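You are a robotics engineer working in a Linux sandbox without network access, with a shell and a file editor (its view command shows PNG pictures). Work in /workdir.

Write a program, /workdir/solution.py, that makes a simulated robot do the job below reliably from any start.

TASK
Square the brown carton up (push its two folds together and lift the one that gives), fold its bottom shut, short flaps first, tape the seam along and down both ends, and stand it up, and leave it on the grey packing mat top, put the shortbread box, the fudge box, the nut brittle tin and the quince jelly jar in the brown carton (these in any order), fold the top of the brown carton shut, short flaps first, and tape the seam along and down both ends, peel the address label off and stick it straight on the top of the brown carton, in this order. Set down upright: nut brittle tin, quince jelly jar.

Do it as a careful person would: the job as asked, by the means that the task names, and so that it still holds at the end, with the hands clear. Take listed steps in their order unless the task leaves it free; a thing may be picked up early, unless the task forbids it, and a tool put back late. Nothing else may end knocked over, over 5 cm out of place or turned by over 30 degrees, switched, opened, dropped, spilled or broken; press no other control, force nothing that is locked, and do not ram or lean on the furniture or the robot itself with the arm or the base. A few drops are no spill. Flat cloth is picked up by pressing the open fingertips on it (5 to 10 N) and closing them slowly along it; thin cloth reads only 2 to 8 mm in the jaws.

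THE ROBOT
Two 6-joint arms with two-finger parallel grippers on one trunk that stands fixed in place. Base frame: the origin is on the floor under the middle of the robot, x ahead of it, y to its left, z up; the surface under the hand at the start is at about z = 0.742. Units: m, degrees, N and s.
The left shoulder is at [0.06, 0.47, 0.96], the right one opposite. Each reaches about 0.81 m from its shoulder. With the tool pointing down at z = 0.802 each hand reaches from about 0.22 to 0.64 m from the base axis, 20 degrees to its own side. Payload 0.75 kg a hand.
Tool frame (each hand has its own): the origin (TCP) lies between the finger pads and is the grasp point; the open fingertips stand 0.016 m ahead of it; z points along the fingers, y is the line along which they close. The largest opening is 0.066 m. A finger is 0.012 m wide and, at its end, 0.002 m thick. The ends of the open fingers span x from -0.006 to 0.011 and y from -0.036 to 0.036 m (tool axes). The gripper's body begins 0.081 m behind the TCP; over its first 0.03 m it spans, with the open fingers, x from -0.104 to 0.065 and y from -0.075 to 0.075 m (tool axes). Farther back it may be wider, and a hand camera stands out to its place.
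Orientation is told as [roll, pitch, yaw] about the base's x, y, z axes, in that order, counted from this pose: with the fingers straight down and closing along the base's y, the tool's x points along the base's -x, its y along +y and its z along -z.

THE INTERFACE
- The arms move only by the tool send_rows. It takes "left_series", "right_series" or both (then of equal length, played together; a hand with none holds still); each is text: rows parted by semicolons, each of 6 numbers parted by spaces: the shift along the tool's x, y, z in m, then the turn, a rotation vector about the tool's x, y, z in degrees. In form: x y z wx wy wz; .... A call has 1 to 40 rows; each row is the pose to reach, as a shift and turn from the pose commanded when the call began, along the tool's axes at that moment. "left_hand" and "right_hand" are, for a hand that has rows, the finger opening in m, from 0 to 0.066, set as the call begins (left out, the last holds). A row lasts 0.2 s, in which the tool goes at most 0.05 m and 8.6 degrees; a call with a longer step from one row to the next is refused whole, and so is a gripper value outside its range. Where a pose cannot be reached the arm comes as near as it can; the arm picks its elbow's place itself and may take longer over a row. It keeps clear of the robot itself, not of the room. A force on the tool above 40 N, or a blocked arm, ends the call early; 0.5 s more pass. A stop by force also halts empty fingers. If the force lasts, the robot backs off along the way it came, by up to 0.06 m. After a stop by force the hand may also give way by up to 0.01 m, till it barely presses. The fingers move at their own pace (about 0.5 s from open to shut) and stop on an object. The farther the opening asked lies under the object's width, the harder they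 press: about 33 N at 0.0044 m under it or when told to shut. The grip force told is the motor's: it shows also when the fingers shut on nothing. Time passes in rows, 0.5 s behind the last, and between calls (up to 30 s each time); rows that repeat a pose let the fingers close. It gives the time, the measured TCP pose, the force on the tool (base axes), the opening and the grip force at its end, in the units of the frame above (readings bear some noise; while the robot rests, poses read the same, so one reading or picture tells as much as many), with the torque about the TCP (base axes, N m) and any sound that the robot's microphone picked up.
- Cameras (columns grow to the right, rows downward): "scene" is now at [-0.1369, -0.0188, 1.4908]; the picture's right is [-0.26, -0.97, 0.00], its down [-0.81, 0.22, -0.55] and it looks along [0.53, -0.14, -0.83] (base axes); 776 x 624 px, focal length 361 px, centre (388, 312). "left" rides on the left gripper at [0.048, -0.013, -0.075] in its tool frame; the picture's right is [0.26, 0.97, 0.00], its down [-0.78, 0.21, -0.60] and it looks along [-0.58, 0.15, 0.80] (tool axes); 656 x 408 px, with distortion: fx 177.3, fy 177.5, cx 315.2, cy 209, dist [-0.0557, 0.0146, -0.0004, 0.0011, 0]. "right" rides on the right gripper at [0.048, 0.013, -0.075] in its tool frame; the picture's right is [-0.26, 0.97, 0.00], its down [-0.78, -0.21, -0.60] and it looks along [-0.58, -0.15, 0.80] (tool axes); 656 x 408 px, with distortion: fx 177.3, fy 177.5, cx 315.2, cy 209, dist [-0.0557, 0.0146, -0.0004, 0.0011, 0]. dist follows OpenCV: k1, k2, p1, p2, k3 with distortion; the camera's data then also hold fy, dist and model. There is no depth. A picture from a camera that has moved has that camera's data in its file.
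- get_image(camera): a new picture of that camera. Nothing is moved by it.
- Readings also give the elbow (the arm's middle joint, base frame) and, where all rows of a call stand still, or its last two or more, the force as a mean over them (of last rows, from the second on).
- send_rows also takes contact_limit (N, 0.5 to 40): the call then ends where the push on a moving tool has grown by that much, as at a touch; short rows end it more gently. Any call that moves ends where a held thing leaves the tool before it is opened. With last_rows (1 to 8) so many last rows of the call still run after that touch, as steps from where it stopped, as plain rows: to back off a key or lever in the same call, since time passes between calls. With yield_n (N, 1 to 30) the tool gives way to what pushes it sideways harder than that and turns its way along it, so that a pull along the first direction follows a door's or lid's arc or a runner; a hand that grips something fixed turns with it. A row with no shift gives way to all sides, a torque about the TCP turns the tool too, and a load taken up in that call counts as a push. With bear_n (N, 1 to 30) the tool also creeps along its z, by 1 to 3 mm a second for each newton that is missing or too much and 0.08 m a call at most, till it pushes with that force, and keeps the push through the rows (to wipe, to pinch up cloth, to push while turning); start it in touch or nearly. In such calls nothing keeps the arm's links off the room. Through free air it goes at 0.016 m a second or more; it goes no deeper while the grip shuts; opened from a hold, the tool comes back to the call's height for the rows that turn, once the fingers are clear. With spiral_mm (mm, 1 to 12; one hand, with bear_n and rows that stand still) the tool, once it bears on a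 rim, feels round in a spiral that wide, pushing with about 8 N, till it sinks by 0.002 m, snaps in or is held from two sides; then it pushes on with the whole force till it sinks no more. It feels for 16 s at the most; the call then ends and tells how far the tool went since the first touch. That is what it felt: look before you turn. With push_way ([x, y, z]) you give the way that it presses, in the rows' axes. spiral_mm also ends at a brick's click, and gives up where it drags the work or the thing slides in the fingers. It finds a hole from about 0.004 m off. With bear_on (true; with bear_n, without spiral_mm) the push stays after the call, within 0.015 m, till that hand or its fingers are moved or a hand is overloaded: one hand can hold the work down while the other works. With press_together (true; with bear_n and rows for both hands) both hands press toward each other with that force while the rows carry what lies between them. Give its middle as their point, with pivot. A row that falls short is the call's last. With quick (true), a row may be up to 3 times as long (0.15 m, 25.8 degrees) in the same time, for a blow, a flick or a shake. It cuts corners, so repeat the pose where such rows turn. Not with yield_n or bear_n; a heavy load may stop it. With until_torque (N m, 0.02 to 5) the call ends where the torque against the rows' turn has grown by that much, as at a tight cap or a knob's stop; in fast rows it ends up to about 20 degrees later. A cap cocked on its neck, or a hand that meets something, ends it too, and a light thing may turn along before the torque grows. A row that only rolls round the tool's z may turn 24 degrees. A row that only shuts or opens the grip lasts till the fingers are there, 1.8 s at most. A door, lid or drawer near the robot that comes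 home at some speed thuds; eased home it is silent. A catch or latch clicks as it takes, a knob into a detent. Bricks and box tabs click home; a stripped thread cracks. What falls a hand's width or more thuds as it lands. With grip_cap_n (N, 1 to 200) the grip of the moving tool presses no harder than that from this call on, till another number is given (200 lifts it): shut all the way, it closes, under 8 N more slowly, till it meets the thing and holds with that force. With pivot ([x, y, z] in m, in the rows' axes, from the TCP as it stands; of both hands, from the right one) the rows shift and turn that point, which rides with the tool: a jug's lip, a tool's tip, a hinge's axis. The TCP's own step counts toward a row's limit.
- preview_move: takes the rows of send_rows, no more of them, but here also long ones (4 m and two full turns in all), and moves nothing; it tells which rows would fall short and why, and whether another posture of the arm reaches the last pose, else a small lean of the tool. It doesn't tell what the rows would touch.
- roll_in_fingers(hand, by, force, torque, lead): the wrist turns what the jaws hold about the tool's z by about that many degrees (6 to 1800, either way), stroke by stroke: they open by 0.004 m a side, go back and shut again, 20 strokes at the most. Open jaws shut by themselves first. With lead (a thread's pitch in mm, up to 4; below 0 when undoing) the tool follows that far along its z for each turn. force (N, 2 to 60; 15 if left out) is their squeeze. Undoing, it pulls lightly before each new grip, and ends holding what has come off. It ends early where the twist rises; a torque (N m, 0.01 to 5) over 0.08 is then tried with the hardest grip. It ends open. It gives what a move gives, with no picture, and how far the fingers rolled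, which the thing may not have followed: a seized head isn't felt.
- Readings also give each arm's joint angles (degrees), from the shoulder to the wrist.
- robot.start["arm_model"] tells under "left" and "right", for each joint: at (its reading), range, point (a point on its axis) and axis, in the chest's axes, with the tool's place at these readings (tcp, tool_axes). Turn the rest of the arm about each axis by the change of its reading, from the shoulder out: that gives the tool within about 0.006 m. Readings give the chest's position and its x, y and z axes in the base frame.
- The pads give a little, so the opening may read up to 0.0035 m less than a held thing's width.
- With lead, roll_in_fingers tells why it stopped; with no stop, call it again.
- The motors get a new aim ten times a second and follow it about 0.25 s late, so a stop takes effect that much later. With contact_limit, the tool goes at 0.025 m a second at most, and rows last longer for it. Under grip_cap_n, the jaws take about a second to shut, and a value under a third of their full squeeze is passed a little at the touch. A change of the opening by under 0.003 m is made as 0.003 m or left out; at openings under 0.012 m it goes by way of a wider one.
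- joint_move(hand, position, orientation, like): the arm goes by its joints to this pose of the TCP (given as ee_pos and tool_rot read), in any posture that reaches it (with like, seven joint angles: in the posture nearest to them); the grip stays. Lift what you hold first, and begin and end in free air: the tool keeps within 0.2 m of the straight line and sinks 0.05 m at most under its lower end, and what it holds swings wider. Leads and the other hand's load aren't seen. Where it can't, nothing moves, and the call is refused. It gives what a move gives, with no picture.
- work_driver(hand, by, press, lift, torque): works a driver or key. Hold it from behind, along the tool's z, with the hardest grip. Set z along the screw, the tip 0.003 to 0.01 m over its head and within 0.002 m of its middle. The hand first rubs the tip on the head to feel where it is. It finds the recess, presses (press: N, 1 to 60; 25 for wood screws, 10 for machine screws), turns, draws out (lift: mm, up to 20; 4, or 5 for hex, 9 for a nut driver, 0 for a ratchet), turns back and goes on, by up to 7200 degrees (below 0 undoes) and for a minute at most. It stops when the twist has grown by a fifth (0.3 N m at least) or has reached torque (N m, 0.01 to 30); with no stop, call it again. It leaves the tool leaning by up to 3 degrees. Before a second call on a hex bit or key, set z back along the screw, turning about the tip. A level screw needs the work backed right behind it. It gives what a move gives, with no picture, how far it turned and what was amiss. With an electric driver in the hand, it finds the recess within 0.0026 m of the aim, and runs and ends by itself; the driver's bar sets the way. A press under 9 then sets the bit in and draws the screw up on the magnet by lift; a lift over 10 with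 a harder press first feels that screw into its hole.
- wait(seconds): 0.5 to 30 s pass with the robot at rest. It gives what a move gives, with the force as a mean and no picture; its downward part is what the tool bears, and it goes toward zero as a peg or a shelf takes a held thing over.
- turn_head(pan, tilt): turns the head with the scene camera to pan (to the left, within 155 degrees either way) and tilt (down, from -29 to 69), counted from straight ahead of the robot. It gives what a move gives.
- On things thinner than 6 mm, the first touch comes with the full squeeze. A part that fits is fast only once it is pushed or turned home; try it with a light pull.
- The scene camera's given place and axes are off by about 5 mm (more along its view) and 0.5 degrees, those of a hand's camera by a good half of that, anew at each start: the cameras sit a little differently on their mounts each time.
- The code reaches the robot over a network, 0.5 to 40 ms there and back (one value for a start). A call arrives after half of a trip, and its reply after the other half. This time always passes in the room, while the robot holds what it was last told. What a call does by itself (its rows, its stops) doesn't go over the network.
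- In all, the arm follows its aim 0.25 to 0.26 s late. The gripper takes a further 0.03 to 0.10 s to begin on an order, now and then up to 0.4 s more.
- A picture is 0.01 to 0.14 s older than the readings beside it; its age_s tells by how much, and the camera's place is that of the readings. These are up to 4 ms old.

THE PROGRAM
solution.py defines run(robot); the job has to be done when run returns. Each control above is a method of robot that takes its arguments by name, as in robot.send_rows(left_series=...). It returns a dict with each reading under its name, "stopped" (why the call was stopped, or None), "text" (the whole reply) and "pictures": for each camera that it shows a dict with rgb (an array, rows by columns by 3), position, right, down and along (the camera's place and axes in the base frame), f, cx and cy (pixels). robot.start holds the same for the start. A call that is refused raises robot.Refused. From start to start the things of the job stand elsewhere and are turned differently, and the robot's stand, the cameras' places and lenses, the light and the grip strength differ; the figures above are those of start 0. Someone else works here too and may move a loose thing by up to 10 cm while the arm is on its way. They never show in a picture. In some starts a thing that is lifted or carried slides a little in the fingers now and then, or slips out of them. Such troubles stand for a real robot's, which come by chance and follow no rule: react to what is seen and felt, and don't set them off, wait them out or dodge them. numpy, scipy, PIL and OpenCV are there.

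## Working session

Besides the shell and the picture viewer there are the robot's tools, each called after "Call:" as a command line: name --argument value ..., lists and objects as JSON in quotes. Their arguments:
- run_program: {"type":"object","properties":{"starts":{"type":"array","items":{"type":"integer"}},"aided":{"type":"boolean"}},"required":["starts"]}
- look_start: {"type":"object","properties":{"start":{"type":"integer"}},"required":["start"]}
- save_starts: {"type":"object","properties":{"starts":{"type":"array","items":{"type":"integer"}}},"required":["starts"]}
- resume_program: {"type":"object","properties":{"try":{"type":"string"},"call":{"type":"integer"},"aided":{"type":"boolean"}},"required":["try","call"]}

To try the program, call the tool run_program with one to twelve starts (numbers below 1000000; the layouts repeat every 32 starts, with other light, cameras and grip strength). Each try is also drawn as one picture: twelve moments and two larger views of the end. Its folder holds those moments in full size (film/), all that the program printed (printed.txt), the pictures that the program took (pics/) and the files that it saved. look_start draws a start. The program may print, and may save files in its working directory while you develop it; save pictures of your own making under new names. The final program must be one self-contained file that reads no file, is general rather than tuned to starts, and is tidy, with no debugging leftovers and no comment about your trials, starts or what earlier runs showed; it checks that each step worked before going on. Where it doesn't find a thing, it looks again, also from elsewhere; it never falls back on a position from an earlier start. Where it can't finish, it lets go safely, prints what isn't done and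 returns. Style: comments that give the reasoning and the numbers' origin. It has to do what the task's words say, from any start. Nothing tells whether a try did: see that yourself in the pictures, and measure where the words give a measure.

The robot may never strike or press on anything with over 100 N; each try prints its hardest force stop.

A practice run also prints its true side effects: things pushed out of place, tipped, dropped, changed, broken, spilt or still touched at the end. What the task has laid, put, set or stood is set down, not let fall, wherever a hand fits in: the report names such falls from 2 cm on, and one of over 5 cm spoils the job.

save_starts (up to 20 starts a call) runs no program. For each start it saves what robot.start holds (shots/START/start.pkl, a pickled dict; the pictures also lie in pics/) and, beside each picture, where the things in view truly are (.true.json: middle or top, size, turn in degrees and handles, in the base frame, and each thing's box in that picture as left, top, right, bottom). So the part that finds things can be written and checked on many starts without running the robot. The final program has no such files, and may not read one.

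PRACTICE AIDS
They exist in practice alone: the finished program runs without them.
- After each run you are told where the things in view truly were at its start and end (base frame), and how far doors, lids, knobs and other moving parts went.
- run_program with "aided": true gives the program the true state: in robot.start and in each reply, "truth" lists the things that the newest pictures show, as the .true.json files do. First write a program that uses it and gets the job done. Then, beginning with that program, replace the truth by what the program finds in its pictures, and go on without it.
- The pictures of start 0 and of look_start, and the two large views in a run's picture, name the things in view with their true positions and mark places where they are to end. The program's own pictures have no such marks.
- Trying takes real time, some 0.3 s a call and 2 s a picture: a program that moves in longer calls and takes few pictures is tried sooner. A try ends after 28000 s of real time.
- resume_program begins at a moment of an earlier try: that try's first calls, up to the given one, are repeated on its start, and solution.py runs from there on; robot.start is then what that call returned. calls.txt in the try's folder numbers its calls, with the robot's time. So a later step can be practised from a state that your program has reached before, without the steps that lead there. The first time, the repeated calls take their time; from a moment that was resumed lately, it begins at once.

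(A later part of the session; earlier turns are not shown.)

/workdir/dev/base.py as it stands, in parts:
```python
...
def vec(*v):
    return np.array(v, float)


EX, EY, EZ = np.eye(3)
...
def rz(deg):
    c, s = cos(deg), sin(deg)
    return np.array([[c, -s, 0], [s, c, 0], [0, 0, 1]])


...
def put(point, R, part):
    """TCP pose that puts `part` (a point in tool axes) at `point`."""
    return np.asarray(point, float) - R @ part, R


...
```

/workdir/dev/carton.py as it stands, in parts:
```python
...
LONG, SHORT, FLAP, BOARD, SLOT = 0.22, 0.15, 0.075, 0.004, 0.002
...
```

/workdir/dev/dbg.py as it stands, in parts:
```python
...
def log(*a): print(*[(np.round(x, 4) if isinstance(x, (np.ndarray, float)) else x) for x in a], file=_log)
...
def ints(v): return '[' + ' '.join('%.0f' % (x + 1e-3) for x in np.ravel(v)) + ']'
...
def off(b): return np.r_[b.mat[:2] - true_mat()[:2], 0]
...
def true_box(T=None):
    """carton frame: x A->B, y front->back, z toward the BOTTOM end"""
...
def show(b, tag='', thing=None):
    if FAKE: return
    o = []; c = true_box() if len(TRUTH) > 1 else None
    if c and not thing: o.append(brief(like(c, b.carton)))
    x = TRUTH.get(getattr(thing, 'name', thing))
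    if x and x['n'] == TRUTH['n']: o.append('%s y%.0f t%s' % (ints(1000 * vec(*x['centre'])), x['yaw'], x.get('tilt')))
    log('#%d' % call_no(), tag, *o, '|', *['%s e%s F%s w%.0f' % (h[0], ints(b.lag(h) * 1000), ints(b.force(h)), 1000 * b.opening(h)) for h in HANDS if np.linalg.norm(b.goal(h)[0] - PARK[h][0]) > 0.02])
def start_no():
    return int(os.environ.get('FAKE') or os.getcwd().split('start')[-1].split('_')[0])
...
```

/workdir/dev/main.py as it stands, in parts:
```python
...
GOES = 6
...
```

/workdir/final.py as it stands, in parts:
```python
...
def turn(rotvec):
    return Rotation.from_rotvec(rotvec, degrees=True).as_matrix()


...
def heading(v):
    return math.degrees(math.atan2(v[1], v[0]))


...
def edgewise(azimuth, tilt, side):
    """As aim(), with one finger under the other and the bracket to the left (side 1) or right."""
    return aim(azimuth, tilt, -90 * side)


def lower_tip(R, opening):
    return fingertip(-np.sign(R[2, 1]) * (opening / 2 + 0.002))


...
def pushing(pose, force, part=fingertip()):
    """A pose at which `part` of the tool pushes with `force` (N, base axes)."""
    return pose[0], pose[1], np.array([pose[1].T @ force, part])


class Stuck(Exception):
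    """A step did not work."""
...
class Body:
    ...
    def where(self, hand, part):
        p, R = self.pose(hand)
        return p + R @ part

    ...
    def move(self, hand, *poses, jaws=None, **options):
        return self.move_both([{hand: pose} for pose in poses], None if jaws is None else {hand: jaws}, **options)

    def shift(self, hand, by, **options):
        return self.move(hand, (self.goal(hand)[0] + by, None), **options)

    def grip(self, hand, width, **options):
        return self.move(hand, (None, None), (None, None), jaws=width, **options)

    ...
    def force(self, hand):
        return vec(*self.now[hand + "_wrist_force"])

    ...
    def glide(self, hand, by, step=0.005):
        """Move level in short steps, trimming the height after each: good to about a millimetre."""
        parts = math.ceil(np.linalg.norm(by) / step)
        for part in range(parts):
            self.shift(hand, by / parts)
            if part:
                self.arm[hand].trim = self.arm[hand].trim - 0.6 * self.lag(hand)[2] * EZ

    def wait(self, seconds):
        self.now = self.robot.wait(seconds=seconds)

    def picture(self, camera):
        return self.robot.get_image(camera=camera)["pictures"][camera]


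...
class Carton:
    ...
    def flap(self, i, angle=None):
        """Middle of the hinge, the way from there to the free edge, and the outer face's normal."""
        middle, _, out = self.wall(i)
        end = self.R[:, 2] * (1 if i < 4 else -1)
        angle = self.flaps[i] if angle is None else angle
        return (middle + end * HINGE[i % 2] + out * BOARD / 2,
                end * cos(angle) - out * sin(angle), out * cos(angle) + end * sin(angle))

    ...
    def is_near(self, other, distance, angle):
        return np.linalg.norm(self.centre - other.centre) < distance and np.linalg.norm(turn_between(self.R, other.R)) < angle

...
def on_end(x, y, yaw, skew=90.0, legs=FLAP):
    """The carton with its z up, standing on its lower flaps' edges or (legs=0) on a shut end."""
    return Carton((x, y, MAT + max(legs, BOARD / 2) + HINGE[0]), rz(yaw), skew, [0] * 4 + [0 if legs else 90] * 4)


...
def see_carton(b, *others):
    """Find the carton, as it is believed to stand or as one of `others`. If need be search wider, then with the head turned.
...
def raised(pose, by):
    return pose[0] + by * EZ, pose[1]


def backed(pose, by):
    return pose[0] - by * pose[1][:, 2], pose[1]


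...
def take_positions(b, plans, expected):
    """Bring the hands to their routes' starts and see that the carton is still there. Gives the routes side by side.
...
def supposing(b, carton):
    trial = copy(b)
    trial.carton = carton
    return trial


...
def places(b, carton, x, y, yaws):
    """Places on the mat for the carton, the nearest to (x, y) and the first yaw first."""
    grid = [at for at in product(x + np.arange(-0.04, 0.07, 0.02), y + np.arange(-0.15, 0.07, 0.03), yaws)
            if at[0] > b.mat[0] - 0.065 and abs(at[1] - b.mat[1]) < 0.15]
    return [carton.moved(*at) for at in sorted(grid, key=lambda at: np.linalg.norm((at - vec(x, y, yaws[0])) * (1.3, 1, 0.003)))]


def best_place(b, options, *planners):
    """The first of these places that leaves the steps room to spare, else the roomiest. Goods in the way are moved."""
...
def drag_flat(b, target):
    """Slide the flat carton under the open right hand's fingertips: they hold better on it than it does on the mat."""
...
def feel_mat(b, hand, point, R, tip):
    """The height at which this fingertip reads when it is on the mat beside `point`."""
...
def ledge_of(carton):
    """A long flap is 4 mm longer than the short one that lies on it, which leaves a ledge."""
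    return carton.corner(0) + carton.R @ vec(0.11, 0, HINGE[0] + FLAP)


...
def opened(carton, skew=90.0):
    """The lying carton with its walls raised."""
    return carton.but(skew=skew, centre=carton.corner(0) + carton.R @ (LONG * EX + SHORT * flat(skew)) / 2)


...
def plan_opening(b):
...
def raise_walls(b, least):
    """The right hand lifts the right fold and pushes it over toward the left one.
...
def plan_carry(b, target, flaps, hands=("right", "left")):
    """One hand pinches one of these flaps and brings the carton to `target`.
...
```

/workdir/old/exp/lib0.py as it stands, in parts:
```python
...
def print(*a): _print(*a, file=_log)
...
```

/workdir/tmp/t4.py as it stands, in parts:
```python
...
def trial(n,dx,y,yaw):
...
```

```bash
cd /workdir; cat > dev/x5.py <<'EOF'


PIN = {}
def pin2(b, plan, force):
    R = take_positions(b, {"left": plan}, opened(b.carton))[0]["left"][1]
    carton, tip = b.carton, lower_tip(R, 0)
    b.grip("left", 0.0)
    mat = feel_mat(b, "left", ledge_of(carton) + 0.02 * carton.R[:, 2], R, tip)
    height = 0.0075
    for _ in range(3):
        ledge, near = ledge_of(carton), carton.R[:, 2]
        b.move("left", put((*(ledge + 0.03 * near)[:2], mat + height), R, tip), step=0.01)
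        b.glide("left", -0.042 * near)
        at = vec(*(ledge - 0.015 * near)[:2], mat)
        b.move("left", pushing(put(at, R, tip), -force * EZ, tip), step=0.005)
        level = b.where("left", tip)[2] - mat
        log('mat', mat, 'ledge', level, 'force', force); show(b, 'pin')
        PIN.update(at=at, R=R, tip=tip, near=near, mat=mat)
        if 0.001 < level < 0.0065:
            return
        height += 0.002 if level < 0.001 else -0.002
        b.move("left", put((*(ledge - 0.012 * near)[:2], mat + 0.025), R, tip))
        b.shift("left", 0.04 * near)
        carton = see_carton(b)
    raise Stuck("no ledge")

def edge():
    c = true_box(); return min((c.flap(i)[0] + FLAP * c.flap(i)[1] for i in (0, 2, 4, 6)), key=lambda p: np.linalg.norm(p - PIN['at']))
def state(b, tag):
    b.picture('scene'); e = edge(); t = b.where('left', PIN['tip']) - off(b)
    log('   ', tag, 'edge z %.1f' % (1000 * (e[2] - 0.743)), 'tip z %.1f' % (1000 * (t[2] - PIN['mat'])), 'in %.1f' % (1000 * (e - t) @ PIN['near']), 'F' + ints(b.force('left')))
    return e[2] - 0.743
def press_to(b, F, R=None, z=0.0):
    b.move("left", pushing(put(PIN['at'] + z * EZ, PIN['R'] if R is None else R, PIN['tip']), -F * EZ, PIN['tip']), step=0.005, swing=4)
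def is_hooked(b, tag):
    b.move("left", put(PIN['at'] + 0.02 * EZ, PIN['R'], PIN['tip']), step=0.005)
    h = state(b, tag + ' raised') > 0.005; log('HOOKED' if h else 'FREE', tag); return h
def release(b, how):
    R = PIN['R']; axis = np.cross(PIN['near'], EZ)
    press_to(b, 1, z=0.003)
    if how == 'roll':
        for a in (25, -25, 0): press_to(b, 1, R @ rz(a), 0.003); state(b, 'roll %d' % a)
    if how == 'yaw':
        for a in (20, -20, 0): press_to(b, 1, rz(a) @ R, 0.003); state(b, 'yaw %d' % a)
    if how == 'steep':
        s = max((1, -1), key=lambda s: -(turn(s * 25 * axis) @ R)[2, 2])
        for a in (25, 0): press_to(b, 1, turn(s * a * axis) @ R, 0.003); state(b, 'steep %d' % a)
    if how == 'back':
        p = put(PIN['at'], R, PIN['tip']); b.move("left", raised(backed(p, 0.02), 0.005)); state(b, 'back')
        PIN['at'] = PIN['at'] + 0.012 * PIN['near']
    if how == 'fast':
        p = put(PIN['at'], R, PIN['tip']); b.move("left", (p[0] + 0.035 * PIN['near'] + 0.008 * EZ, R), step=0.05); state(b, 'fast')
        PIN['at'] = PIN['at'] + 0.035 * PIN['near']
    return is_hooked(b, 'after ' + how)

def experiment(b):
    k = STARTS.index(start_no()); tilt = (48, 45, 38)[k % 3]; force = (7, 10, 7, 10)[k // 3]
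    def plan_standing_up(trial):
        return plan_carry(supposing(trial, opened(trial.carton)), on_end(0.45, min(-0.16, trial.carton.centre[1]), -110, 90), [2], ["right"])
    def to_place():
        for moves in range(2):
            place = best_place(b, [b.carton] + places(b, b.carton, 0.48, -0.13, (-112, -120, -104)), plan_opening, plan_standing_up)
            if b.carton.is_near(place, 0.02, 8): break
            drag_flat(b, place)
    def plan_pin():
        pin = plan_opening(b)["left"]; carton, near = b.carton, b.carton.R[:, 2]
        R = edgewise(heading(-near) + pin.option[0], tilt, -1)
        route = [put(ledge_of(carton) + near * out + z * EZ, R, lower_tip(R, 0)) for out, z in ((0.05, 0.16), (0.045, 0.04), (0.02, -0.002), (-0.015, -0.002))]
        return pin._replace(route=route)
    to_place(); log('TILT', tilt, 'FORCE', force)
    pin = plan_pin(); pin2(b, pin, force); state(b, 'pinned')
    first = is_hooked(b, 'at %d' % force); press_to(b, force); state(b, 'again')
    try: raise_walls(b, 0)
    except Stuck as e: log('RAISE', e)
    state(b, 'after raise')
    h = is_hooked(b, 'after raise at %d' % force)
    ways = ['roll', 'yaw', 'steep', 'back', 'fast']; ways = ways[k % 4:4] + ways[:k % 4] + ways[4:]
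    for F in (10, 12, 14, 17, 21):
        if h: break
        if F > force:
            press_to(b, F); b.wait(2); state(b, 'pressed %d' % F); h = is_hooked(b, 'at %d' % F)
    for how in ways:
        if not h:
            if how in ('back', 'fast'): break
            press_to(b, 21); b.wait(1); h = is_hooked(b, 'rehook')
            if not h: break
        h = release(b, how)
    b.move("left", pin.route[0]); show(b, 'end')
STARTS = [72, 66, 83, 65, 71, 91, 87, 93, 78, 79, 82, 88]
STAGES = STAGES[:1] + (("x", experiment),); GOES = 1
EOF
./mk 3 x5; FAKE=2 timeout 100 python3 -c "
import re
print(open('fk').read())"
```

```text
#!/bin/bash
cd /workdir; (if [ $# = 0 ]; then seq 0 31; else echo "$@" | tr ' ' '\n'; fi) | xargs -P 2 -I{} sh -c 'OMP_NUM_THREADS=1 python3 dev/fake.py {} > tmp/fake/{}.txt 2>&1'
for n in ${@:-$(seq 0 31)}; do echo "$n: $(grep -v 'FAST JOINT' tmp/fake/$n.txt | uniq | tr '\n' ' ' | cut -c1-420) | mv $(grep -c '^move' tmp/fake/$n/log.txt) carry $(grep -c carry_the tmp/fake/$n/log.txt) drag $(grep -c drag_the tmp/fake/$n/log.txt) low: $(grep -E '^. .* room (-[0-9]+|0|1|2) ' tmp/fake/$n/log.txt | awk '{printf "%s:%s ", $2, $4}') $(grep slow tmp/fake/$n/log.txt | tr '\n' ' ')"; done
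```

Call:
run_program --starts '[72,66,83,65,71,91,87,93,78,79,82,88]' --aided true

```text
start 72: the program ran to its end; ended at 221 s after 176 calls; force stops 0; side effects: none; picture: runs/083_start72/film.png
truly, at the start (base frame, m): brown carton middle [0.431, -0.174, 0.743], turned -79.0 degrees; grey packing mat top top [0.46, -0.21, 0.741], turned -90.0 degrees; shortbread box middle [0.349, 0.14, 0.76], turned -36.0 degrees; brown carton inside top [0.387, -0.183, 0.82], turned -79.0 degrees; fudge box middle [0.334, 0.03, 0.759], turned 79.0 degrees; nut brittle tin middle [0.65, -0.124, 0.771], turned 168.0 degrees; quince jelly jar middle [0.476, 0.143, 0.769], turned -102.0 degrees; address label middle [0.581, 0.102, 0.815], turned -115.0 degrees; brown carton left wall middle [0.425, -0.14, 0.75], turned to 2.0 degrees (shut 90.0, open 0.0); brown carton left bottom flap middle [0.341, -0.156, 0.75], turned to 0.0 degrees (shut 90.0, open 0.0); brown carton front bottom flap middle [0.344, -0.191, 0.743], turned to 0.0 degrees (shut 90.0, open 0.0); brown carton left top flap middle [0.508, -0.123, 0.75], turned to 0.0 degrees (shut 90.0, open 0.0); label feeder middle [0.605, 0.091, 0.777], turned -115.0 degrees; brown carton back bottom flap middle [0.373, -0.338, 0.752], turned to 0.0 degrees (shut 90.0, open 0.0); brown carton front top flap middle [0.518, -0.157, 0.743], turned to 0.0 degrees (shut 90.0, open 0.0); brown carton back wall middle [0.46, -0.321, 0.752], turned to 178.0 degrees (shut 90.0, open 0.0)
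truly, at the end (base frame, m): brown carton middle [0.57, -0.116, 0.743], turned -125.0 degrees; grey packing mat top top [0.46, -0.21, 0.741], turned -90.0 degrees; shortbread box middle [0.349, 0.14, 0.76], turned -36.0 degrees; brown carton inside top [0.533, -0.091, 0.82], turned -125.0 degrees; fudge box middle [0.339, 0.039, 0.759], turned 82.0 degrees; nut brittle tin middle [0.432, 0.072, 0.771], turned -167.0 degrees; quince jelly jar middle [0.476, 0.143, 0.769], turned -102.0 degrees; address label middle [0.581, 0.102, 0.815], turned -115.0 degrees; brown carton back bottom flap middle [0.411, -0.189, 0.752], turned to 0.4 degrees (shut 90.0, open 0.0); brown carton right wall middle [0.465, -0.269, 0.746], turned to 2.0 degrees (shut 90.0, open 0.0); brown carton front bottom flap middle [0.496, -0.066, 0.743], turned to -0.2 degrees (shut 90.0, open 0.0); brown carton left bottom flap middle [0.52, -0.039, 0.75], turned to 0.5 degrees (shut 90.0, open 0.0); brown carton right top flap middle [0.535, -0.317, 0.746], turned to 0.3 degrees (shut 90.0, open 0.0); brown carton back wall middle [0.485, -0.24, 0.752], turned to 178.0 degrees (shut 90.0, open 0.0); brown carton back top flap middle [0.558, -0.29, 0.752], turned to 0.1 degrees (shut 90.0, open 0.0); red tape gun middle [0.507, -0.555, 0.769], turned -1.0 degrees
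truly, parts that move: brown carton left wall turns from 90 (shut) to 0 (open) degrees: 2 at the start, 2 to 2 on the way, 2 at the end; brown carton left bottom flap turns from 90 (shut) to 0 (open) degrees: 0 at the start, -0.2 to 0.8 on the way, 0.5 at the end; brown carton front bottom flap turns from 90 (shut) to 0 (open) degrees: 0 at the start, -0.3 to 0.1 on the way, -0.2 at the end; brown carton left top flap turns from 90 (shut) to 0 (open) degrees: 0 at the start, -0.2 to 0 on the way, -0.2 at the end; brown carton back bottom flap turns from 90 (shut) to 0 (open) degrees: 0 at the start, 0 to 0.4 on the way, 0.4 at the end; brown carton front top flap turns from 90 (shut) to 0 (open) degrees: 0 at the start, 0 to 0.6 on the way, 0.6 at the end; brown carton back wall turns from 90 (shut) to 0 (open) degrees: 178 at the start, 178 to 178 on the way, 178 at the end; brown carton back top flap turns from 90 (shut) to 0 (open) degrees: 0 at the start, 0 to 0.1 on the way, 0.1 at the end

start 66: the program ran to its end; ended at 172 s after 133 calls; force stops 1, the hardest at 40 N; side effects: none; picture: runs/083_start66/film.png
truly, at the start (base frame, m): grey packing mat top top [0.46, -0.16, 0.741], turned -90.0 degrees; shortbread box middle [0.354, 0.215, 0.76], turned -160.0 degrees; brown carton inside top [0.437, -0.097, 0.82], turned -112.0 degrees; fudge box middle [0.351, 0.11, 0.758], turned -158.0 degrees; nut brittle tin middle [0.451, 0.101, 0.771], turned 3.0 degrees; quince jelly jar middle [0.484, 0.214, 0.769], turned -100.0 degrees; address label middle [0.598, 0.142, 0.815], turned -112.0 degrees; brown carton back bottom flap middle [0.341, -0.22, 0.752], turned to 0.0 degrees (shut 90.0, open 0.0); brown carton back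 wall middle [0.424, -0.253, 0.752], turned to 178.0 degrees (shut 90.0, open 0.0); brown carton front bottom flap middle [0.396, -0.081, 0.743], turned to 0.0 degrees (shut 90.0, open 0.0); brown carton left bottom flap middle [0.413, -0.049, 0.75], turned to 0.0 degrees (shut 90.0, open 0.0); brown carton left wall middle [0.492, -0.081, 0.75], turned to 2.0 degrees (shut 90.0, open 0.0); brown carton back top flap middle [0.506, -0.285, 0.752], turned to 0.0 degrees (shut 90.0, open 0.0); brown carton front top flap middle [0.561, -0.146, 0.743], turned to 0.0 degrees (shut 90.0, open 0.0); brown carton left top flap middle [0.571, -0.112, 0.75], turned to 0.0 degrees (shut 90.0, open 0.0); label feeder middle [0.622, 0.132, 0.777], turned -112.0 degrees
truly, at the end (base frame, m): brown carton middle [0.532, -0.13, 0.743], turned -126.0 degrees; grey packing mat top top [0.46, -0.16, 0.741], turned -90.0 degrees; shortbread box middle [0.354, 0.215, 0.76], turned -160.0 degrees; brown carton inside top [0.496, -0.104, 0.82], turned -126.0 degrees; fudge box middle [0.351, 0.11, 0.758], turned -158.0 degrees; nut brittle tin middle [0.451, 0.101, 0.771], turned 3.0 degrees; quince jelly jar middle [0.484, 0.214, 0.769], turned -100.0 degrees; address label middle [0.598, 0.142, 0.815], turned -112.0 degrees; brown carton right wall middle [0.423, -0.28, 0.746], turned to 2.0 degrees (shut 90.0, open 0.0); brown carton right bottom flap middle [0.354, -0.23, 0.746], turned to -0.0 degrees (shut 90.0, open 0.0); brown carton back wall middle [0.444, -0.252, 0.752], turned to 178.0 degrees (shut 90.0, open 0.0); brown carton back bottom flap middle [0.372, -0.199, 0.752], turned to 0.0 degrees (shut 90.0, open 0.0); brown carton right top flap middle [0.492, -0.33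, 0.746], turned to -0.0 degrees (shut 90.0, open 0.0); brown carton back top flap middle [0.516, -0.304, 0.752], turned to 0.0 degrees (shut 90.0, open 0.0); brown carton front bottom flap middle [0.46, -0.078, 0.743], turned to -0.1 degrees (shut 90.0, open 0.0); brown carton left bottom flap middle [0.484, -0.052, 0.75], turned to 0.1 degrees (shut 90.0, open 0.0)
truly, parts that move: brown carton back bottom flap turns from 90 (shut) to 0 (open) degrees: 0 at the start, 0 to 0 on the way, 0 at the end; brown carton back wall turns from 90 (shut) to 0 (open) degrees: 178 at the start, 178 to 178 on the way, 178 at the end; brown carton front bottom flap turns from 90 (shut) to 0 (open) degrees: 0 at the start, -0.1 to 0.1 on the way, -0.1 at the end; brown carton left bottom flap turns from 90 (shut) to 0 (open) degrees: 0 at the start, 0 to 0.2 on the way, 0.1 at the end; brown carton left wall turns from 90 (shut) to 0 (open) degrees: 2 at the start, 2 to 2 on the way, 2 at the end; brown carton back top flap turns from 90 (shut) to 0 (open) degrees: 0 at the start, 0 to 0 on the way, 0 at the end; brown carton front top flap turns from 90 (shut) to 0 (open) degrees: 0 at the start, 0 to 0.1 on the way, 0.1 at the end; brown carton left top flap turns from 90 (shut) to 0 (open) degrees: 0 at the start, 0 to 0 on the way, 0 at the end

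start 83: the program ran to its end; ended at 190 s after 151 calls; force stops 0; side effects: none; picture: runs/083_start83/film.png
truly, at the start (base frame, m): brown carton middle [0.432, -0.124, 0.743], turned -61.0 degrees; grey packing mat top top [0.46, -0.16, 0.741], turned -90.0 degrees; shortbread box middle [0.349, 0.22, 0.76], turned 33.0 degrees; brown carton inside top [0.393, -0.146, 0.82], turned -61.0 degrees; fudge box middle [0.383, 0.103, 0.758], turned 106.0 degrees; nut brittle tin middle [0.503, 0.116, 0.771], turned 51.0 degrees; quince jelly jar middle [0.523, 0.213, 0.769], turned -24.0 degrees; address label middle [0.66, 0.147, 0.815], turned -116.0 degrees; brown carton left bottom flap middle [0.341, -0.134, 0.75], turned to 0.0 degrees (shut 90.0, open 0.0); brown carton front bottom flap middle [0.354, -0.167, 0.743], turned to 0.0 degrees (shut 90.0, open 0.0); brown carton left wall middle [0.415, -0.093, 0.75], turned to 2.0 degrees (shut 90.0, open 0.0); brown carton back bottom flap middle [0.427, -0.298, 0.752], turned to 0.0 degrees (shut 90.0, open 0.0); brown carton left top flap middle [0.489, -0.052, 0.75], turned to 0.0 degrees (shut 90.0, open 0.0); brown carton front top flap middle [0.51, -0.081, 0.743], turned to 0.0 degrees (shut 90.0, open 0.0); brown carton back wall middle [0.505, -0.255, 0.752], turned to 178.0 degrees (shut 90.0, open 0.0); brown carton back top flap middle [0.582, -0.212, 0.752], turned to 0.0 degrees (shut 90.0, open 0.0)
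truly, at the end (base frame, m): brown carton middle [0.57, -0.006, 0.743], turned -113.0 degrees; grey packing mat top top [0.46, -0.16, 0.741], turned -90.0 degrees; shortbread box middle [0.349, 0.22, 0.76], turned 33.0 degrees; brown carton inside top [0.529, 0.011, 0.82], turned -113.0 degrees; fudge box middle [0.383, 0.103, 0.758], turned 106.0 degrees; nut brittle tin middle [0.522, 0.165, 0.771], turned 40.0 degrees; quince jelly jar middle [0.523, 0.214, 0.769], turned -23.0 degrees; address label middle [0.66, 0.147, 0.815], turned -116.0 degrees; brown carton back bottom flap middle [0.432, -0.106, 0.783], turned to -0.3 degrees (shut 90.0, open 0.0); brown carton right bottom flap middle [0.421, -0.142, 0.762], turned to 1.0 degrees (shut 90.0, open 0.0); brown carton back wall middle [0.514, -0.14, 0.783], turned to 166.1 degrees (shut 90.0, open 0.0); brown carton front bottom flap middle [0.488, 0.029, 0.744], turned to 0.5 degrees (shut 90.0, open 0.0); brown carton right wall middle [0.499, -0.175, 0.761], turned to 13.9 degrees (shut 90.0, open 0.0); brown carton left bottom flap middle [0.506, 0.062, 0.765], turned to 0.4 degrees (shut 90.0, open 0.0); red tape gun middle [0.455, -0.476, 0.769], turned 3.0 degrees; brown carton left wall middle [0.584, 0.029, 0.765], turned to 13.9 degrees (shut 90.0, open 0.0)
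truly, parts that move: brown carton left bottom flap turns from 90 (shut) to 0 (open) degrees: 0 at the start, 0 to 0.9 on the way, 0.4 at the end; brown carton front bottom flap turns from 90 (shut) to 0 (open) degrees: 0 at the start, -1.1 to 1.2 on the way, 0.5 at the end; brown carton left wall turns from 90 (shut) to 0 (open) degrees: 2 at the start, 2 to 38.8 on the way, 13.9 at the end; brown carton back bottom flap turns from 90 (shut) to 0 (open) degrees: 0 at the start, -0.6 to 0.5 on the way, -0.3 at the end; brown carton left top flap turns from 90 (shut) to 0 (open) degrees: 0 at the start, 0 to 0.3 on the way, 0.3 at the end; brown carton front top flap turns from 90 (shut) to 0 (open) degrees: 0 at the start, 0 to 0.7 on the way, 0.6 at the end; brown carton back wall turns from 90 (shut) to 0 (open) degrees: 178 at the start, 141.2 to 178 on the way, 166.1 at the end; brown carton back top flap turns from 90 (shut) to 0 (open) degrees: 0 at the start, 0 to 0 on the way, 0 at the end

start 65: the program ran to its end; ended at 187 s after 153 calls; force stops 0; side effects: none; picture: runs/083_start65/film.png
truly, at the start (base frame, m): grey packing mat top top [0.51, -0.21, 0.741], turned -90.0 degrees; shortbread box middle [0.509, 0.157, 0.76], turned -5.0 degrees; brown carton inside top [0.471, -0.161, 0.82], turned -96.0 degrees; fudge box middle [0.42, 0.076, 0.758], turned -5.0 degrees; nut brittle tin middle [0.52, 0.049, 0.771], turned -85.0 degrees; quince jelly jar middle [0.325, -0.032, 0.769], turned 73.0 degrees; address label middle [0.64, 0.149, 0.815], turned -93.0 degrees; brown carton left bottom flap middle [0.434, -0.122, 0.75], turned to 0.0 degrees (shut 90.0, open 0.0); brown carton front bottom flap middle [0.427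, -0.157, 0.743], turned to 0.0 degrees (shut 90.0, open 0.0); brown carton back bottom flap middle [0.411, -0.306, 0.752], turned to 0.0 degrees (shut 90.0, open 0.0); brown carton left wall middle [0.518, -0.131, 0.75], turned to 2.0 degrees (shut 90.0, open 0.0); brown carton back wall middle [0.5, -0.315, 0.752], turned to 178.0 degrees (shut 90.0, open 0.0); brown carton left top flap middle [0.603, -0.14, 0.75], turned to 0.0 degrees (shut 90.0, open 0.0); brown carton front top flap middle [0.603, -0.175, 0.743], turned to 0.0 degrees (shut 90.0, open 0.0); brown carton back top flap middle [0.588, -0.324, 0.752], turned to 0.0 degrees (shut 90.0, open 0.0)
truly, at the end (base frame, m): grey packing mat top top [0.51, -0.21, 0.741], turned -90.0 degrees; shortbread box middle [0.509, 0.157, 0.76], turned -5.0 degrees; brown carton inside top [0.604, -0.042, 0.82], turned -113.0 degrees; fudge box middle [0.42, 0.076, 0.758], turned -5.0 degrees; nut brittle tin middle [0.519, 0.05, 0.771], turned -84.0 degrees; quince jelly jar middle [0.323, -0.026, 0.769], turned 72.0 degrees; address label middle [0.64, 0.149, 0.815], turned -93.0 degrees; brown carton back bottom flap middle [0.504, -0.16, 0.776], turned to -0.6 degrees (shut 90.0, open 0.0); brown carton front bottom flap middle [0.563, -0.025, 0.744], turned to 0.7 degrees (shut 90.0, open 0.0); brown carton right bottom flap middle [0.493, -0.195, 0.758], turned to -0.0 degrees (shut 90.0, open 0.0); brown carton left bottom flap middle [0.581, 0.007, 0.761], turned to 0.1 degrees (shut 90.0, open 0.0); brown carton back wall middle [0.586, -0.195, 0.776], turned to 169.0 degrees (shut 90.0, open 0.0); brown carton right wall middle [0.571, -0.229, 0.758], turned to 11.0 degrees (shut 90.0, open 0.0);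 brown carton left wall middle [0.659, -0.026, 0.761], turned to 11.0 degrees (shut 90.0, open 0.0); brown carton back top flap middle [0.667, -0.231, 0.776], turned to 0.0 degrees (shut 90.0, open 0.0); label feeder middle [0.665, 0.147, 0.777], turned -93.0 degrees
truly, parts that move: brown carton left bottom flap turns from 90 (shut) to 0 (open) degrees: 0 at the start, -0.8 to 1.6 on the way, 0.1 at the end; brown carton front bottom flap turns from 90 (shut) to 0 (open) degrees: 0 at the start, -0.8 to 0.7 on the way, 0.7 at the end; brown carton back bottom flap turns from 90 (shut) to 0 (open) degrees: 0 at the start, -0.6 to 0.1 on the way, -0.6 at the end; brown carton left wall turns from 90 (shut) to 0 (open) degrees: 2 at the start, 2 to 39 on the way, 11 at the end; brown carton back wall turns from 90 (shut) to 0 (open) degrees: 178 at the start, 141 to 178 on the way, 169 at the end; brown carton left top flap turns from 90 (shut) to 0 (open) degrees: 0 at the start, 0 to 0 on the way, 0 at the end; brown carton front top flap turns from 90 (shut) to 0 (open) degrees: 0 at the start, -0.7 to 0.8 on the way, -0.5 at the end; brown carton back top flap turns from 90 (shut) to 0 (open) degrees: 0 at the start, 0 to 0 on the way, 0 at the end

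start 71: the program ran to its end; ended at 226 s after 163 calls; force stops 0; side effects: none; picture: runs/083_start71/film.png
truly, at the start (base frame, m): brown carton middle [0.421, -0.171, 0.743], turned -78.0 degrees; grey packing mat top top [0.46, -0.16, 0.741], turned -90.0 degrees; shortbread box middle [0.354, 0.208, 0.76], turned 159.0 degrees; brown carton inside top [0.378, -0.179, 0.82], turned -78.0 degrees; fudge box middle [0.318, 0.104, 0.758], turned 132.0 degrees; nut brittle tin middle [0.464, 0.104, 0.771], turned -107.0 degrees; quince jelly jar middle [0.472, 0.207, 0.769], turned -131.0 degrees; address label middle [0.59, 0.17, 0.815], turned -76.0 degrees; brown carton left wall middle [0.414, -0.136, 0.75], turned to 2.0 degrees (shut 90.0, open 0.0); brown carton left bottom flap middle [0.331, -0.153, 0.75], turned to 0.0 degrees (shut 90.0, open 0.0); brown carton front bottom flap middle [0.334, -0.188, 0.743], turned to 0.0 degrees (shut 90.0, open 0.0); brown carton back wall middle [0.451, -0.317, 0.752], turned to 178.0 degrees (shut 90.0, open 0.0); brown carton left top flap middle [0.497, -0.119, 0.75], turned to 0.0 degrees (shut 90.0, open 0.0); brown carton back bottom flap middle [0.364, -0.335, 0.752], turned to 0.0 degrees (shut 90.0, open 0.0); brown carton front top flap middle [0.508, -0.153, 0.743], turned to 0.0 degrees (shut 90.0, open 0.0); brown carton back top flap middle [0.538, -0.3, 0.752], turned to 0.0 degrees (shut 90.0, open 0.0)
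truly, at the end (base frame, m): brown carton middle [0.558, -0.104, 0.743], turned -119.0 degrees; grey packing mat top top [0.46, -0.16, 0.741], turned -90.0 degrees; shortbread box middle [0.354, 0.208, 0.76], turned 159.0 degrees; brown carton inside top [0.519, -0.082, 0.82], turned -119.0 degrees; fudge box middle [0.318, 0.104, 0.758], turned 132.0 degrees; nut brittle tin middle [0.464, 0.104, 0.771], turned -107.0 degrees; quince jelly jar middle [0.472, 0.207, 0.769], turned -131.0 degrees; address label middle [0.59, 0.17, 0.815], turned -76.0 degrees; brown carton back bottom flap middle [0.478, -0.065, 0.897], turned to 0.0 degrees (shut 90.0, open 0.0); brown carton left bottom flap middle [0.536, 0.033, 0.82], turned to 0.5 degrees (shut 90.0, open 0.0); brown carton right bottom flap middle [0.429, -0.163, 0.82], turned to 0.0 degrees (shut 90.0, open 0.0); brown carton back wall middle [0.556, -0.108, 0.897], turned to 91.9 degrees (shut 90.0, open 0.0); brown carton front bottom flap middle [0.48, -0.061, 0.743], turned to -0.0 degrees (shut 90.0, open 0.0); brown carton right wall middle [0.504, -0.204, 0.82], turned to 88.1 degrees (shut 90.0, open 0.0); brown carton left wall middle [0.611, -0.008, 0.82], turned to 88.1 degrees (shut 90.0, open 0.0); brown carton right top flap middle [0.578, -0.245, 0.82], turned to -0.0 degrees (shut 90.0, open 0.0)
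truly, parts that move: brown carton left wall turns from 90 (shut) to 0 (open) degrees: 2 at the start, 2 to 135 on the way, 88.1 at the end; brown carton left bottom flap turns from 90 (shut) to 0 (open) degrees: 0 at the start, 0 to 0.6 on the way, 0.5 at the end; brown carton front bottom flap turns from 90 (shut) to 0 (open) degrees: 0 at the start, -0.5 to 0.1 on the way, -0 at the end; brown carton back wall turns from 90 (shut) to 0 (open) degrees: 178 at the start, 45 to 178 on the way, 91.9 at the end; brown carton left top flap turns from 90 (shut) to 0 (open) degrees: 0 at the start, 0 to 1.4 on the way, 1.4 at the end; brown carton back bottom flap turns from 90 (shut) to 0 (open) degrees: 0 at the start, 0 to 0 on the way, 0 at the end; brown carton front top flap turns from 90 (shut) to 0 (open) degrees: 0 at the start, -0.2 to 0.1 on the way, 0 at the end; brown carton back top flap turns from 90 (shut) to 0 (open) degrees: 0 at the start, 0 to 0 on the way, 0 at the end

start 91: the program ran to its end; ended at 204 s after 152 calls; force stops 0; side effects: none; picture: runs/083_start91/film.png
truly, at the start (base frame, m): brown carton middle [0.424, -0.153, 0.743], turned -92.0 degrees; grey packing mat top top [0.46, -0.16, 0.741], turned -90.0 degrees; shortbread box middle [0.36, 0.204, 0.76], turned 11.0 degrees; brown carton inside top [0.379, -0.152, 0.82], turned -92.0 degrees; fudge box middle [0.32, 0.106, 0.758], turned -6.0 degrees; nut brittle tin middle [0.451, 0.102, 0.771], turned 98.0 degrees; quince jelly jar middle [0.506, 0.225, 0.769], turned -61.0 degrees; address label middle [0.599, 0.15, 0.815], turned -92.0 degrees; brown carton left bottom flap middle [0.34, -0.115, 0.75], turned to 0.0 degrees (shut 90.0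, open 0.0); brown carton front bottom flap middle [0.335, -0.15, 0.743], turned to 0.0 degrees (shut 90.0, open 0.0); brown carton left wall middle [0.425, -0.118, 0.75], turned to 2.0 degrees (shut 90.0, open 0.0); brown carton back bottom flap middle [0.33, -0.3, 0.752], turned to 0.0 degrees (shut 90.0, open 0.0); brown carton back wall middle [0.419, -0.303, 0.752], turned to 178.0 degrees (shut 90.0, open 0.0); brown carton left top flap middle [0.51, -0.121, 0.75], turned to 0.0 degrees (shut 90.0, open 0.0); brown carton front top flap middle [0.513, -0.156, 0.743], turned to 0.0 degrees (shut 90.0, open 0.0); brown carton back top flap middle [0.508, -0.306, 0.752], turned to 0.0 degrees (shut 90.0, open 0.0)
truly, at the end (base frame, m): brown carton middle [0.562, -0.042, 0.744], turned -106.0 degrees; grey packing mat top top [0.46, -0.16, 0.741], turned -90.0 degrees; shortbread box middle [0.36, 0.204, 0.76], turned 11.0 degrees; brown carton inside top [0.52, -0.03, 0.821], turned -106.0 degrees; fudge box middle [0.32, 0.106, 0.758], turned -6.0 degrees; nut brittle tin middle [0.447, 0.112, 0.771], turned 107.0 degrees; quince jelly jar middle [0.506, 0.225, 0.769], turned -61.0 degrees; address label middle [0.599, 0.15, 0.815], turned -92.0 degrees; brown carton back bottom flap middle [0.436, -0.158, 0.781], turned to -0.7 degrees (shut 90.0, open 0.0); brown carton left bottom flap middle [0.491, 0.017, 0.764], turned to 0.2 degrees (shut 90.0, open 0.0); brown carton front bottom flap middle [0.477, -0.017, 0.745], turned to 0.4 degrees (shut 90.0, open 0.0); brown carton right bottom flap middle [0.429, -0.194, 0.762], turned to 0.9 degrees (shut 90.0, open 0.0); brown carton back wall middle [0.521, -0.183, 0.78], turned to 167.6 degrees (shut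 90.0, open 0.0); brown carton left wall middle [0.573, -0.007, 0.764], turned to 12.4 degrees (shut 90.0, open 0.0); brown carton right wall middle [0.51, -0.219, 0.76], turned to 12.4 degrees (shut 90.0, open 0.0); red tape gun middle [0.454, -0.496, 0.769], turned 9.0 degrees
truly, parts that move: brown carton left bottom flap turns from 90 (shut) to 0 (open) degrees: 0 at the start, -0.1 to 1 on the way, 0.2 at the end; brown carton front bottom flap turns from 90 (shut) to 0 (open) degrees: 0 at the start, -1.5 to 0.4 on the way, 0.4 at the end; brown carton left wall turns from 90 (shut) to 0 (open) degrees: 2 at the start, 2 to 37.8 on the way, 12.4 at the end; brown carton back bottom flap turns from 90 (shut) to 0 (open) degrees: 0 at the start, -0.7 to 1.6 on the way, -0.7 at the end; brown carton back wall turns from 90 (shut) to 0 (open) degrees: 178 at the start, 142.2 to 178 on the way, 167.6 at the end; brown carton left top flap turns from 90 (shut) to 0 (open) degrees: 0 at the start, -0.1 to 0 on the way, -0.1 at the end; brown carton front top flap turns from 90 (shut) to 0 (open) degrees: 0 at the start, -0.3 to 1.6 on the way, -0.2 at the end; brown carton back top flap turns from 90 (shut) to 0 (open) degrees: 0 at the start, 0 to 0 on the way, 0 at the end

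start 87: the program ran to its end; ended at 190 s after 142 calls; force stops 0; side effects: none; picture: runs/083_start87/film.png
truly, at the start (base frame, m): grey packing mat top top [0.51, -0.06, 0.741], turned -90.0 degrees; shortbread box middle [0.437, 0.335, 0.76], turned 176.0 degrees; brown carton inside top [0.457, -0.053, 0.82], turned -97.0 degrees; fudge box middle [0.385, 0.235, 0.758], turned 139.0 degrees; nut brittle tin middle [0.523, 0.219, 0.771], turned 6.0 degrees; quince jelly jar middle [0.558, 0.329, 0.769], turned -101.0 degrees; address label middle [0.655, 0.234, 0.815], turned -77.0 degrees; brown carton front bottom flap middle [0.413, -0.048, 0.743], turned to 0.0 degrees (shut 90.0, open 0.0); brown carton left bottom flap middle [0.421, -0.013, 0.75], turned to 0.0 degrees (shut 90.0, open 0.0); brown carton back bottom flap middle [0.394, -0.196, 0.752], turned to 0.0 degrees (shut 90.0, open 0.0); brown carton left wall middle [0.505, -0.024, 0.75], turned to 2.0 degrees (shut 90.0, open 0.0); brown carton back wall middle [0.482, -0.207, 0.752], turned to 178.0 degrees (shut 90.0, open 0.0); label feeder middle [0.68, 0.24, 0.777], turned -77.0 degrees; brown carton left top flap middle [0.59, -0.034, 0.75], turned to 0.0 degrees (shut 90.0, open 0.0); brown carton front top flap middle [0.589, -0.07, 0.743], turned to 0.0 degrees (shut 90.0, open 0.0)
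truly, at the end (base frame, m): brown carton middle [0.513, -0.13, 0.743], turned -129.0 degrees; grey packing mat top top [0.51, -0.06, 0.741], turned -90.0 degrees; shortbread box middle [0.437, 0.335, 0.76], turned 176.0 degrees; brown carton inside top [0.479, -0.102, 0.82], turned -129.0 degrees; fudge box middle [0.385, 0.235, 0.758], turned 139.0 degrees; nut brittle tin middle [0.523, 0.219, 0.771], turned 6.0 degrees; quince jelly jar middle [0.558, 0.329, 0.769], turned -101.0 degrees; address label middle [0.655, 0.234, 0.815], turned -77.0 degrees; brown carton right wall middle [0.396, -0.274, 0.746], turned to 2.0 degrees (shut 90.0, open 0.0); brown carton right bottom flap middle [0.331, -0.22, 0.746], turned to -0.0 degrees (shut 90.0, open 0.0); brown carton back wall middle [0.419, -0.247, 0.752], turned to 178.0 degrees (shut 90.0, open 0.0); brown carton back bottom flap middle [0.35, -0.191, 0.752], turned to 0.0 degrees (shut 90.0, open 0.0); brown carton right top flap middle [0.462, -0.328, 0.746], turned to -0.0 degrees (shut 90.0, open 0.0); brown carton back top flap middle [0.488, -0.303, 0.752], turned to 0.0 degrees (shut 90.0, open 0.0); brown carton front bottom flap middle [0.444, -0.074, 0.743], turned to -0.1 degrees (shut 90.0, open 0.0); brown carton left bottom flap middle [0.47, -0.05, 0.75], turned to 0.5 degrees (shut 90.0, open 0.0)
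truly, parts that move: brown carton front bottom flap turns from 90 (shut) to 0 (open) degrees: 0 at the start, -0.1 to 0.1 on the way, -0.1 at the end; brown carton left bottom flap turns from 90 (shut) to 0 (open) degrees: 0 at the start, -0.2 to 0.5 on the way, 0.5 at the end; brown carton back bottom flap turns from 90 (shut) to 0 (open) degrees: 0 at the start, 0 to 0 on the way, 0 at the end; brown carton left wall turns from 90 (shut) to 0 (open) degrees: 2 at the start, 2 to 2 on the way, 2 at the end; brown carton back wall turns from 90 (shut) to 0 (open) degrees: 178 at the start, 178 to 178 on the way, 178 at the end; brown carton left top flap turns from 90 (shut) to 0 (open) degrees: 0 at the start, 0 to 0 on the way, 0 at the end; brown carton front top flap turns from 90 (shut) to 0 (open) degrees: 0 at the start, 0 to 0.1 on the way, 0.1 at the end; brown carton right bottom flap turns from 90 (shut) to 0 (open) degrees: -0 at the start, -0 to -0 on the way, -0 at the end

start 93: the program ran to its end; ended at 102 s after 76 calls; force stops 0; side effects: none; picture: runs/083_start93/film.png
truly, at the start (base frame, m): brown carton middle [0.438, -0.217, 0.743], turned -91.0 degrees; grey packing mat top top [0.46, -0.26, 0.741], turned -90.0 degrees; shortbread box middle [0.311, 0.101, 0.76], turned 103.0 degrees; brown carton inside top [0.393, -0.215, 0.82], turned -91.0 degrees; fudge box middle [0.361, -0.019, 0.759], turned -86.0 degrees; nut brittle tin middle [0.644, -0.067, 0.771], turned 95.0 degrees; quince jelly jar middle [0.404, 0.073, 0.769], turned 9.0 degrees; address label middle [0.565, 0.091, 0.815], turned -123.0 degrees; brown carton front bottom flap middle [0.349, -0.214, 0.743], turned to 0.0 degrees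 (shut 90.0, open 0.0); brown carton back bottom flap middle [0.345, -0.364, 0.752], turned to 0.0 degrees (shut 90.0, open 0.0); brown carton back wall middle [0.434, -0.366, 0.752], turned to 178.0 degrees (shut 90.0, open 0.0); brown carton left bottom flap middle [0.354, -0.179, 0.75], turned to 0.0 degrees (shut 90.0, open 0.0); brown carton left wall middle [0.439, -0.182, 0.75], turned to 2.0 degrees (shut 90.0, open 0.0); brown carton front top flap middle [0.527, -0.219, 0.743], turned to 0.0 degrees (shut 90.0, open 0.0); brown carton left top flap middle [0.524, -0.184, 0.75], turned to 0.0 degrees (shut 90.0, open 0.0); brown carton back top flap middle [0.523, -0.369, 0.752], turned to 0.0 degrees (shut 90.0, open 0.0)
truly, at the end (base frame, m): brown carton middle [0.438, -0.217, 0.743], turned -91.0 degrees; grey packing mat top top [0.46, -0.26, 0.741], turned -90.0 degrees; shortbread box middle [0.311, 0.101, 0.76], turned 103.0 degrees; brown carton inside top [0.393, -0.215, 0.82], turned -91.0 degrees; fudge box middle [0.361, -0.019, 0.759], turned -86.0 degrees; nut brittle tin middle [0.644, -0.067, 0.771], turned 95.0 degrees; quince jelly jar middle [0.404, 0.073, 0.769], turned 9.0 degrees; address label middle [0.565, 0.091, 0.815], turned -123.0 degrees; label feeder middle [0.586, 0.076, 0.777], turned -123.0 degrees; brown carton left top flap middle [0.524, -0.184, 0.75], turned to 0.0 degrees (shut 90.0, open 0.0); brown carton front top flap middle [0.527, -0.219, 0.743], turned to 0.0 degrees (shut 90.0, open 0.0); carton leaflet middle [0.809, -0.217, 0.873], turned -94.0 degrees; brown carton left wall middle [0.439, -0.182, 0.75], turned to 2.0 degrees (shut 90.0, open 0.0); brown carton left bottom flap middle [0.354, -0.179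, 0.75], turned to 0.0 degrees (shut 90.0, open 0.0); brown carton back top flap middle [0.523, -0.369, 0.752], turned to 0.0 degrees (shut 90.0, open 0.0); brown carton front bottom flap middle [0.349, -0.214, 0.743], turned to 0.0 degrees (shut 90.0, open 0.0)
truly, parts that move: brown carton front bottom flap turns from 90 (shut) to 0 (open) degrees: 0 at the start, 0 to 0 on the way, 0 at the end; brown carton back bottom flap turns from 90 (shut) to 0 (open) degrees: 0 at the start, 0 to 0 on the way, 0 at the end; brown carton back wall turns from 90 (shut) to 0 (open) degrees: 178 at the start, 178 to 178 on the way, 178 at the end; brown carton left bottom flap turns from 90 (shut) to 0 (open) degrees: 0 at the start, 0 to 0 on the way, 0 at the end; brown carton left wall turns from 90 (shut) to 0 (open) degrees: 2 at the start, 2 to 2 on the way, 2 at the end; brown carton front top flap turns from 90 (shut) to 0 (open) degrees: 0 at the start, 0 to 0 on the way, 0 at the end; brown carton left top flap turns from 90 (shut) to 0 (open) degrees: 0 at the start, 0 to 0 on the way, 0 at the end; brown carton back top flap turns from 90 (shut) to 0 (open) degrees: 0 at the start, 0 to 0 on the way, 0 at the end
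Could not x: the nut brittle tin is not where it was.

start 78: the program ran to its end; ended at 177 s after 131 calls; force stops 0; side effects: none; picture: runs/083_start78/film.png
truly, at the start (base frame, m): brown carton middle [0.41, 0.015, 0.743], turned -90.0 degrees; grey packing mat top top [0.41, -0.06, 0.741], turned -90.0 degrees; shortbread box middle [0.325, 0.3, 0.76], turned -2.0 degrees; brown carton inside top [0.365, 0.015, 0.82], turned -90.0 degrees; fudge box middle [0.285, 0.201, 0.758], turned 89.0 degrees; nut brittle tin middle [0.405, 0.205, 0.771], turned -90.0 degrees; quince jelly jar middle [0.435, 0.3, 0.769], turned -90.0 degrees; address label middle [0.53, 0.25, 0.815], turned -90.0 degrees; label feeder middle [0.556, 0.25, 0.777], turned -90.0 degrees; brown carton back bottom flap middle [0.321, -0.135, 0.752], turned to 0.0 degrees (shut 90.0, open 0.0); brown carton front bottom flap middle [0.321, 0.015, 0.743], turned to 0.0 degrees (shut 90.0, open 0.0); brown carton left bottom flap middle [0.325, 0.05, 0.75], turned to 0.0 degrees (shut 90.0, open 0.0); brown carton back wall middle [0.41, -0.135, 0.752], turned to 178.0 degrees (shut 90.0, open 0.0); brown carton left wall middle [0.41, 0.05, 0.75], turned to 2.0 degrees (shut 90.0, open 0.0); brown carton left top flap middle [0.495, 0.05, 0.75], turned to 0.0 degrees (shut 90.0, open 0.0); brown carton back top flap middle [0.499, -0.135, 0.752], turned to 0.0 degrees (shut 90.0, open 0.0)
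truly, at the end (base frame, m): brown carton middle [0.581, -0.037, 0.743], turned -111.0 degrees; grey packing mat top top [0.41, -0.06, 0.741], turned -90.0 degrees; shortbread box middle [0.325, 0.3, 0.76], turned -2.0 degrees; brown carton inside top [0.539, -0.021, 0.82], turned -111.0 degrees; fudge box middle [0.285, 0.201, 0.758], turned 89.0 degrees; nut brittle tin middle [0.405, 0.205, 0.771], turned -90.0 degrees; quince jelly jar middle [0.435, 0.3, 0.769], turned -90.0 degrees; address label middle [0.53, 0.25, 0.815], turned -90.0 degrees; brown carton left bottom flap middle [0.514, 0.026, 0.75], turned to 0.5 degrees (shut 90.0, open 0.0); brown carton front bottom flap middle [0.498, -0.006, 0.743], turned to -0.2 degrees (shut 90.0, open 0.0); brown carton left wall middle [0.593, -0.004, 0.75], turned to 2.0 degrees (shut 90.0, open 0.0); brown carton back bottom flap middle [0.445, -0.146, 0.753], turned to 0.0 degrees (shut 90.0, open 0.0); label feeder middle [0.556, 0.25, 0.777], turned -90.0 degrees; brown carton right bottom flap middle [0.436, -0.181, 0.746], turned to -0.0 degrees (shut 90.0, open 0.0); brown carton back wall middle [0.528, -0.177, 0.752], turned to 178.0 degrees (shut 90.0, open 0.0); brown carton left top flap middle [0.673, -0.034, 0.75], turned to 0.0 degrees (shut 90.0, open 0.0)
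truly, parts that move: brown carton back bottom flap turns from 90 (shut) to 0 (open) degrees: 0 at the start, 0 to 0 on the way, 0 at the end; brown carton front bottom flap turns from 90 (shut) to 0 (open) degrees: 0 at the start, -0.2 to 0.1 on the way, -0.2 at the end; brown carton left bottom flap turns from 90 (shut) to 0 (open) degrees: 0 at the start, -0.8 to 0.6 on the way, 0.5 at the end; brown carton back wall turns from 90 (shut) to 0 (open) degrees: 178 at the start, 178 to 178 on the way, 178 at the end; brown carton left wall turns from 90 (shut) to 0 (open) degrees: 2 at the start, 2 to 2 on the way, 2 at the end; brown carton left top flap turns from 90 (shut) to 0 (open) degrees: 0 at the start, 0 to 0 on the way, 0 at the end; brown carton back top flap turns from 90 (shut) to 0 (open) degrees: 0 at the start, 0 to 0 on the way, 0 at the end; brown carton front top flap turns from 90 (shut) to 0 (open) degrees: 0 at the start, -0.7 to 0 on the way, -0.6 at the end

start 79: the program ran to its end; ended at 210 s after 145 calls; force stops 0; side effects: none; picture: runs/083_start79/film.png
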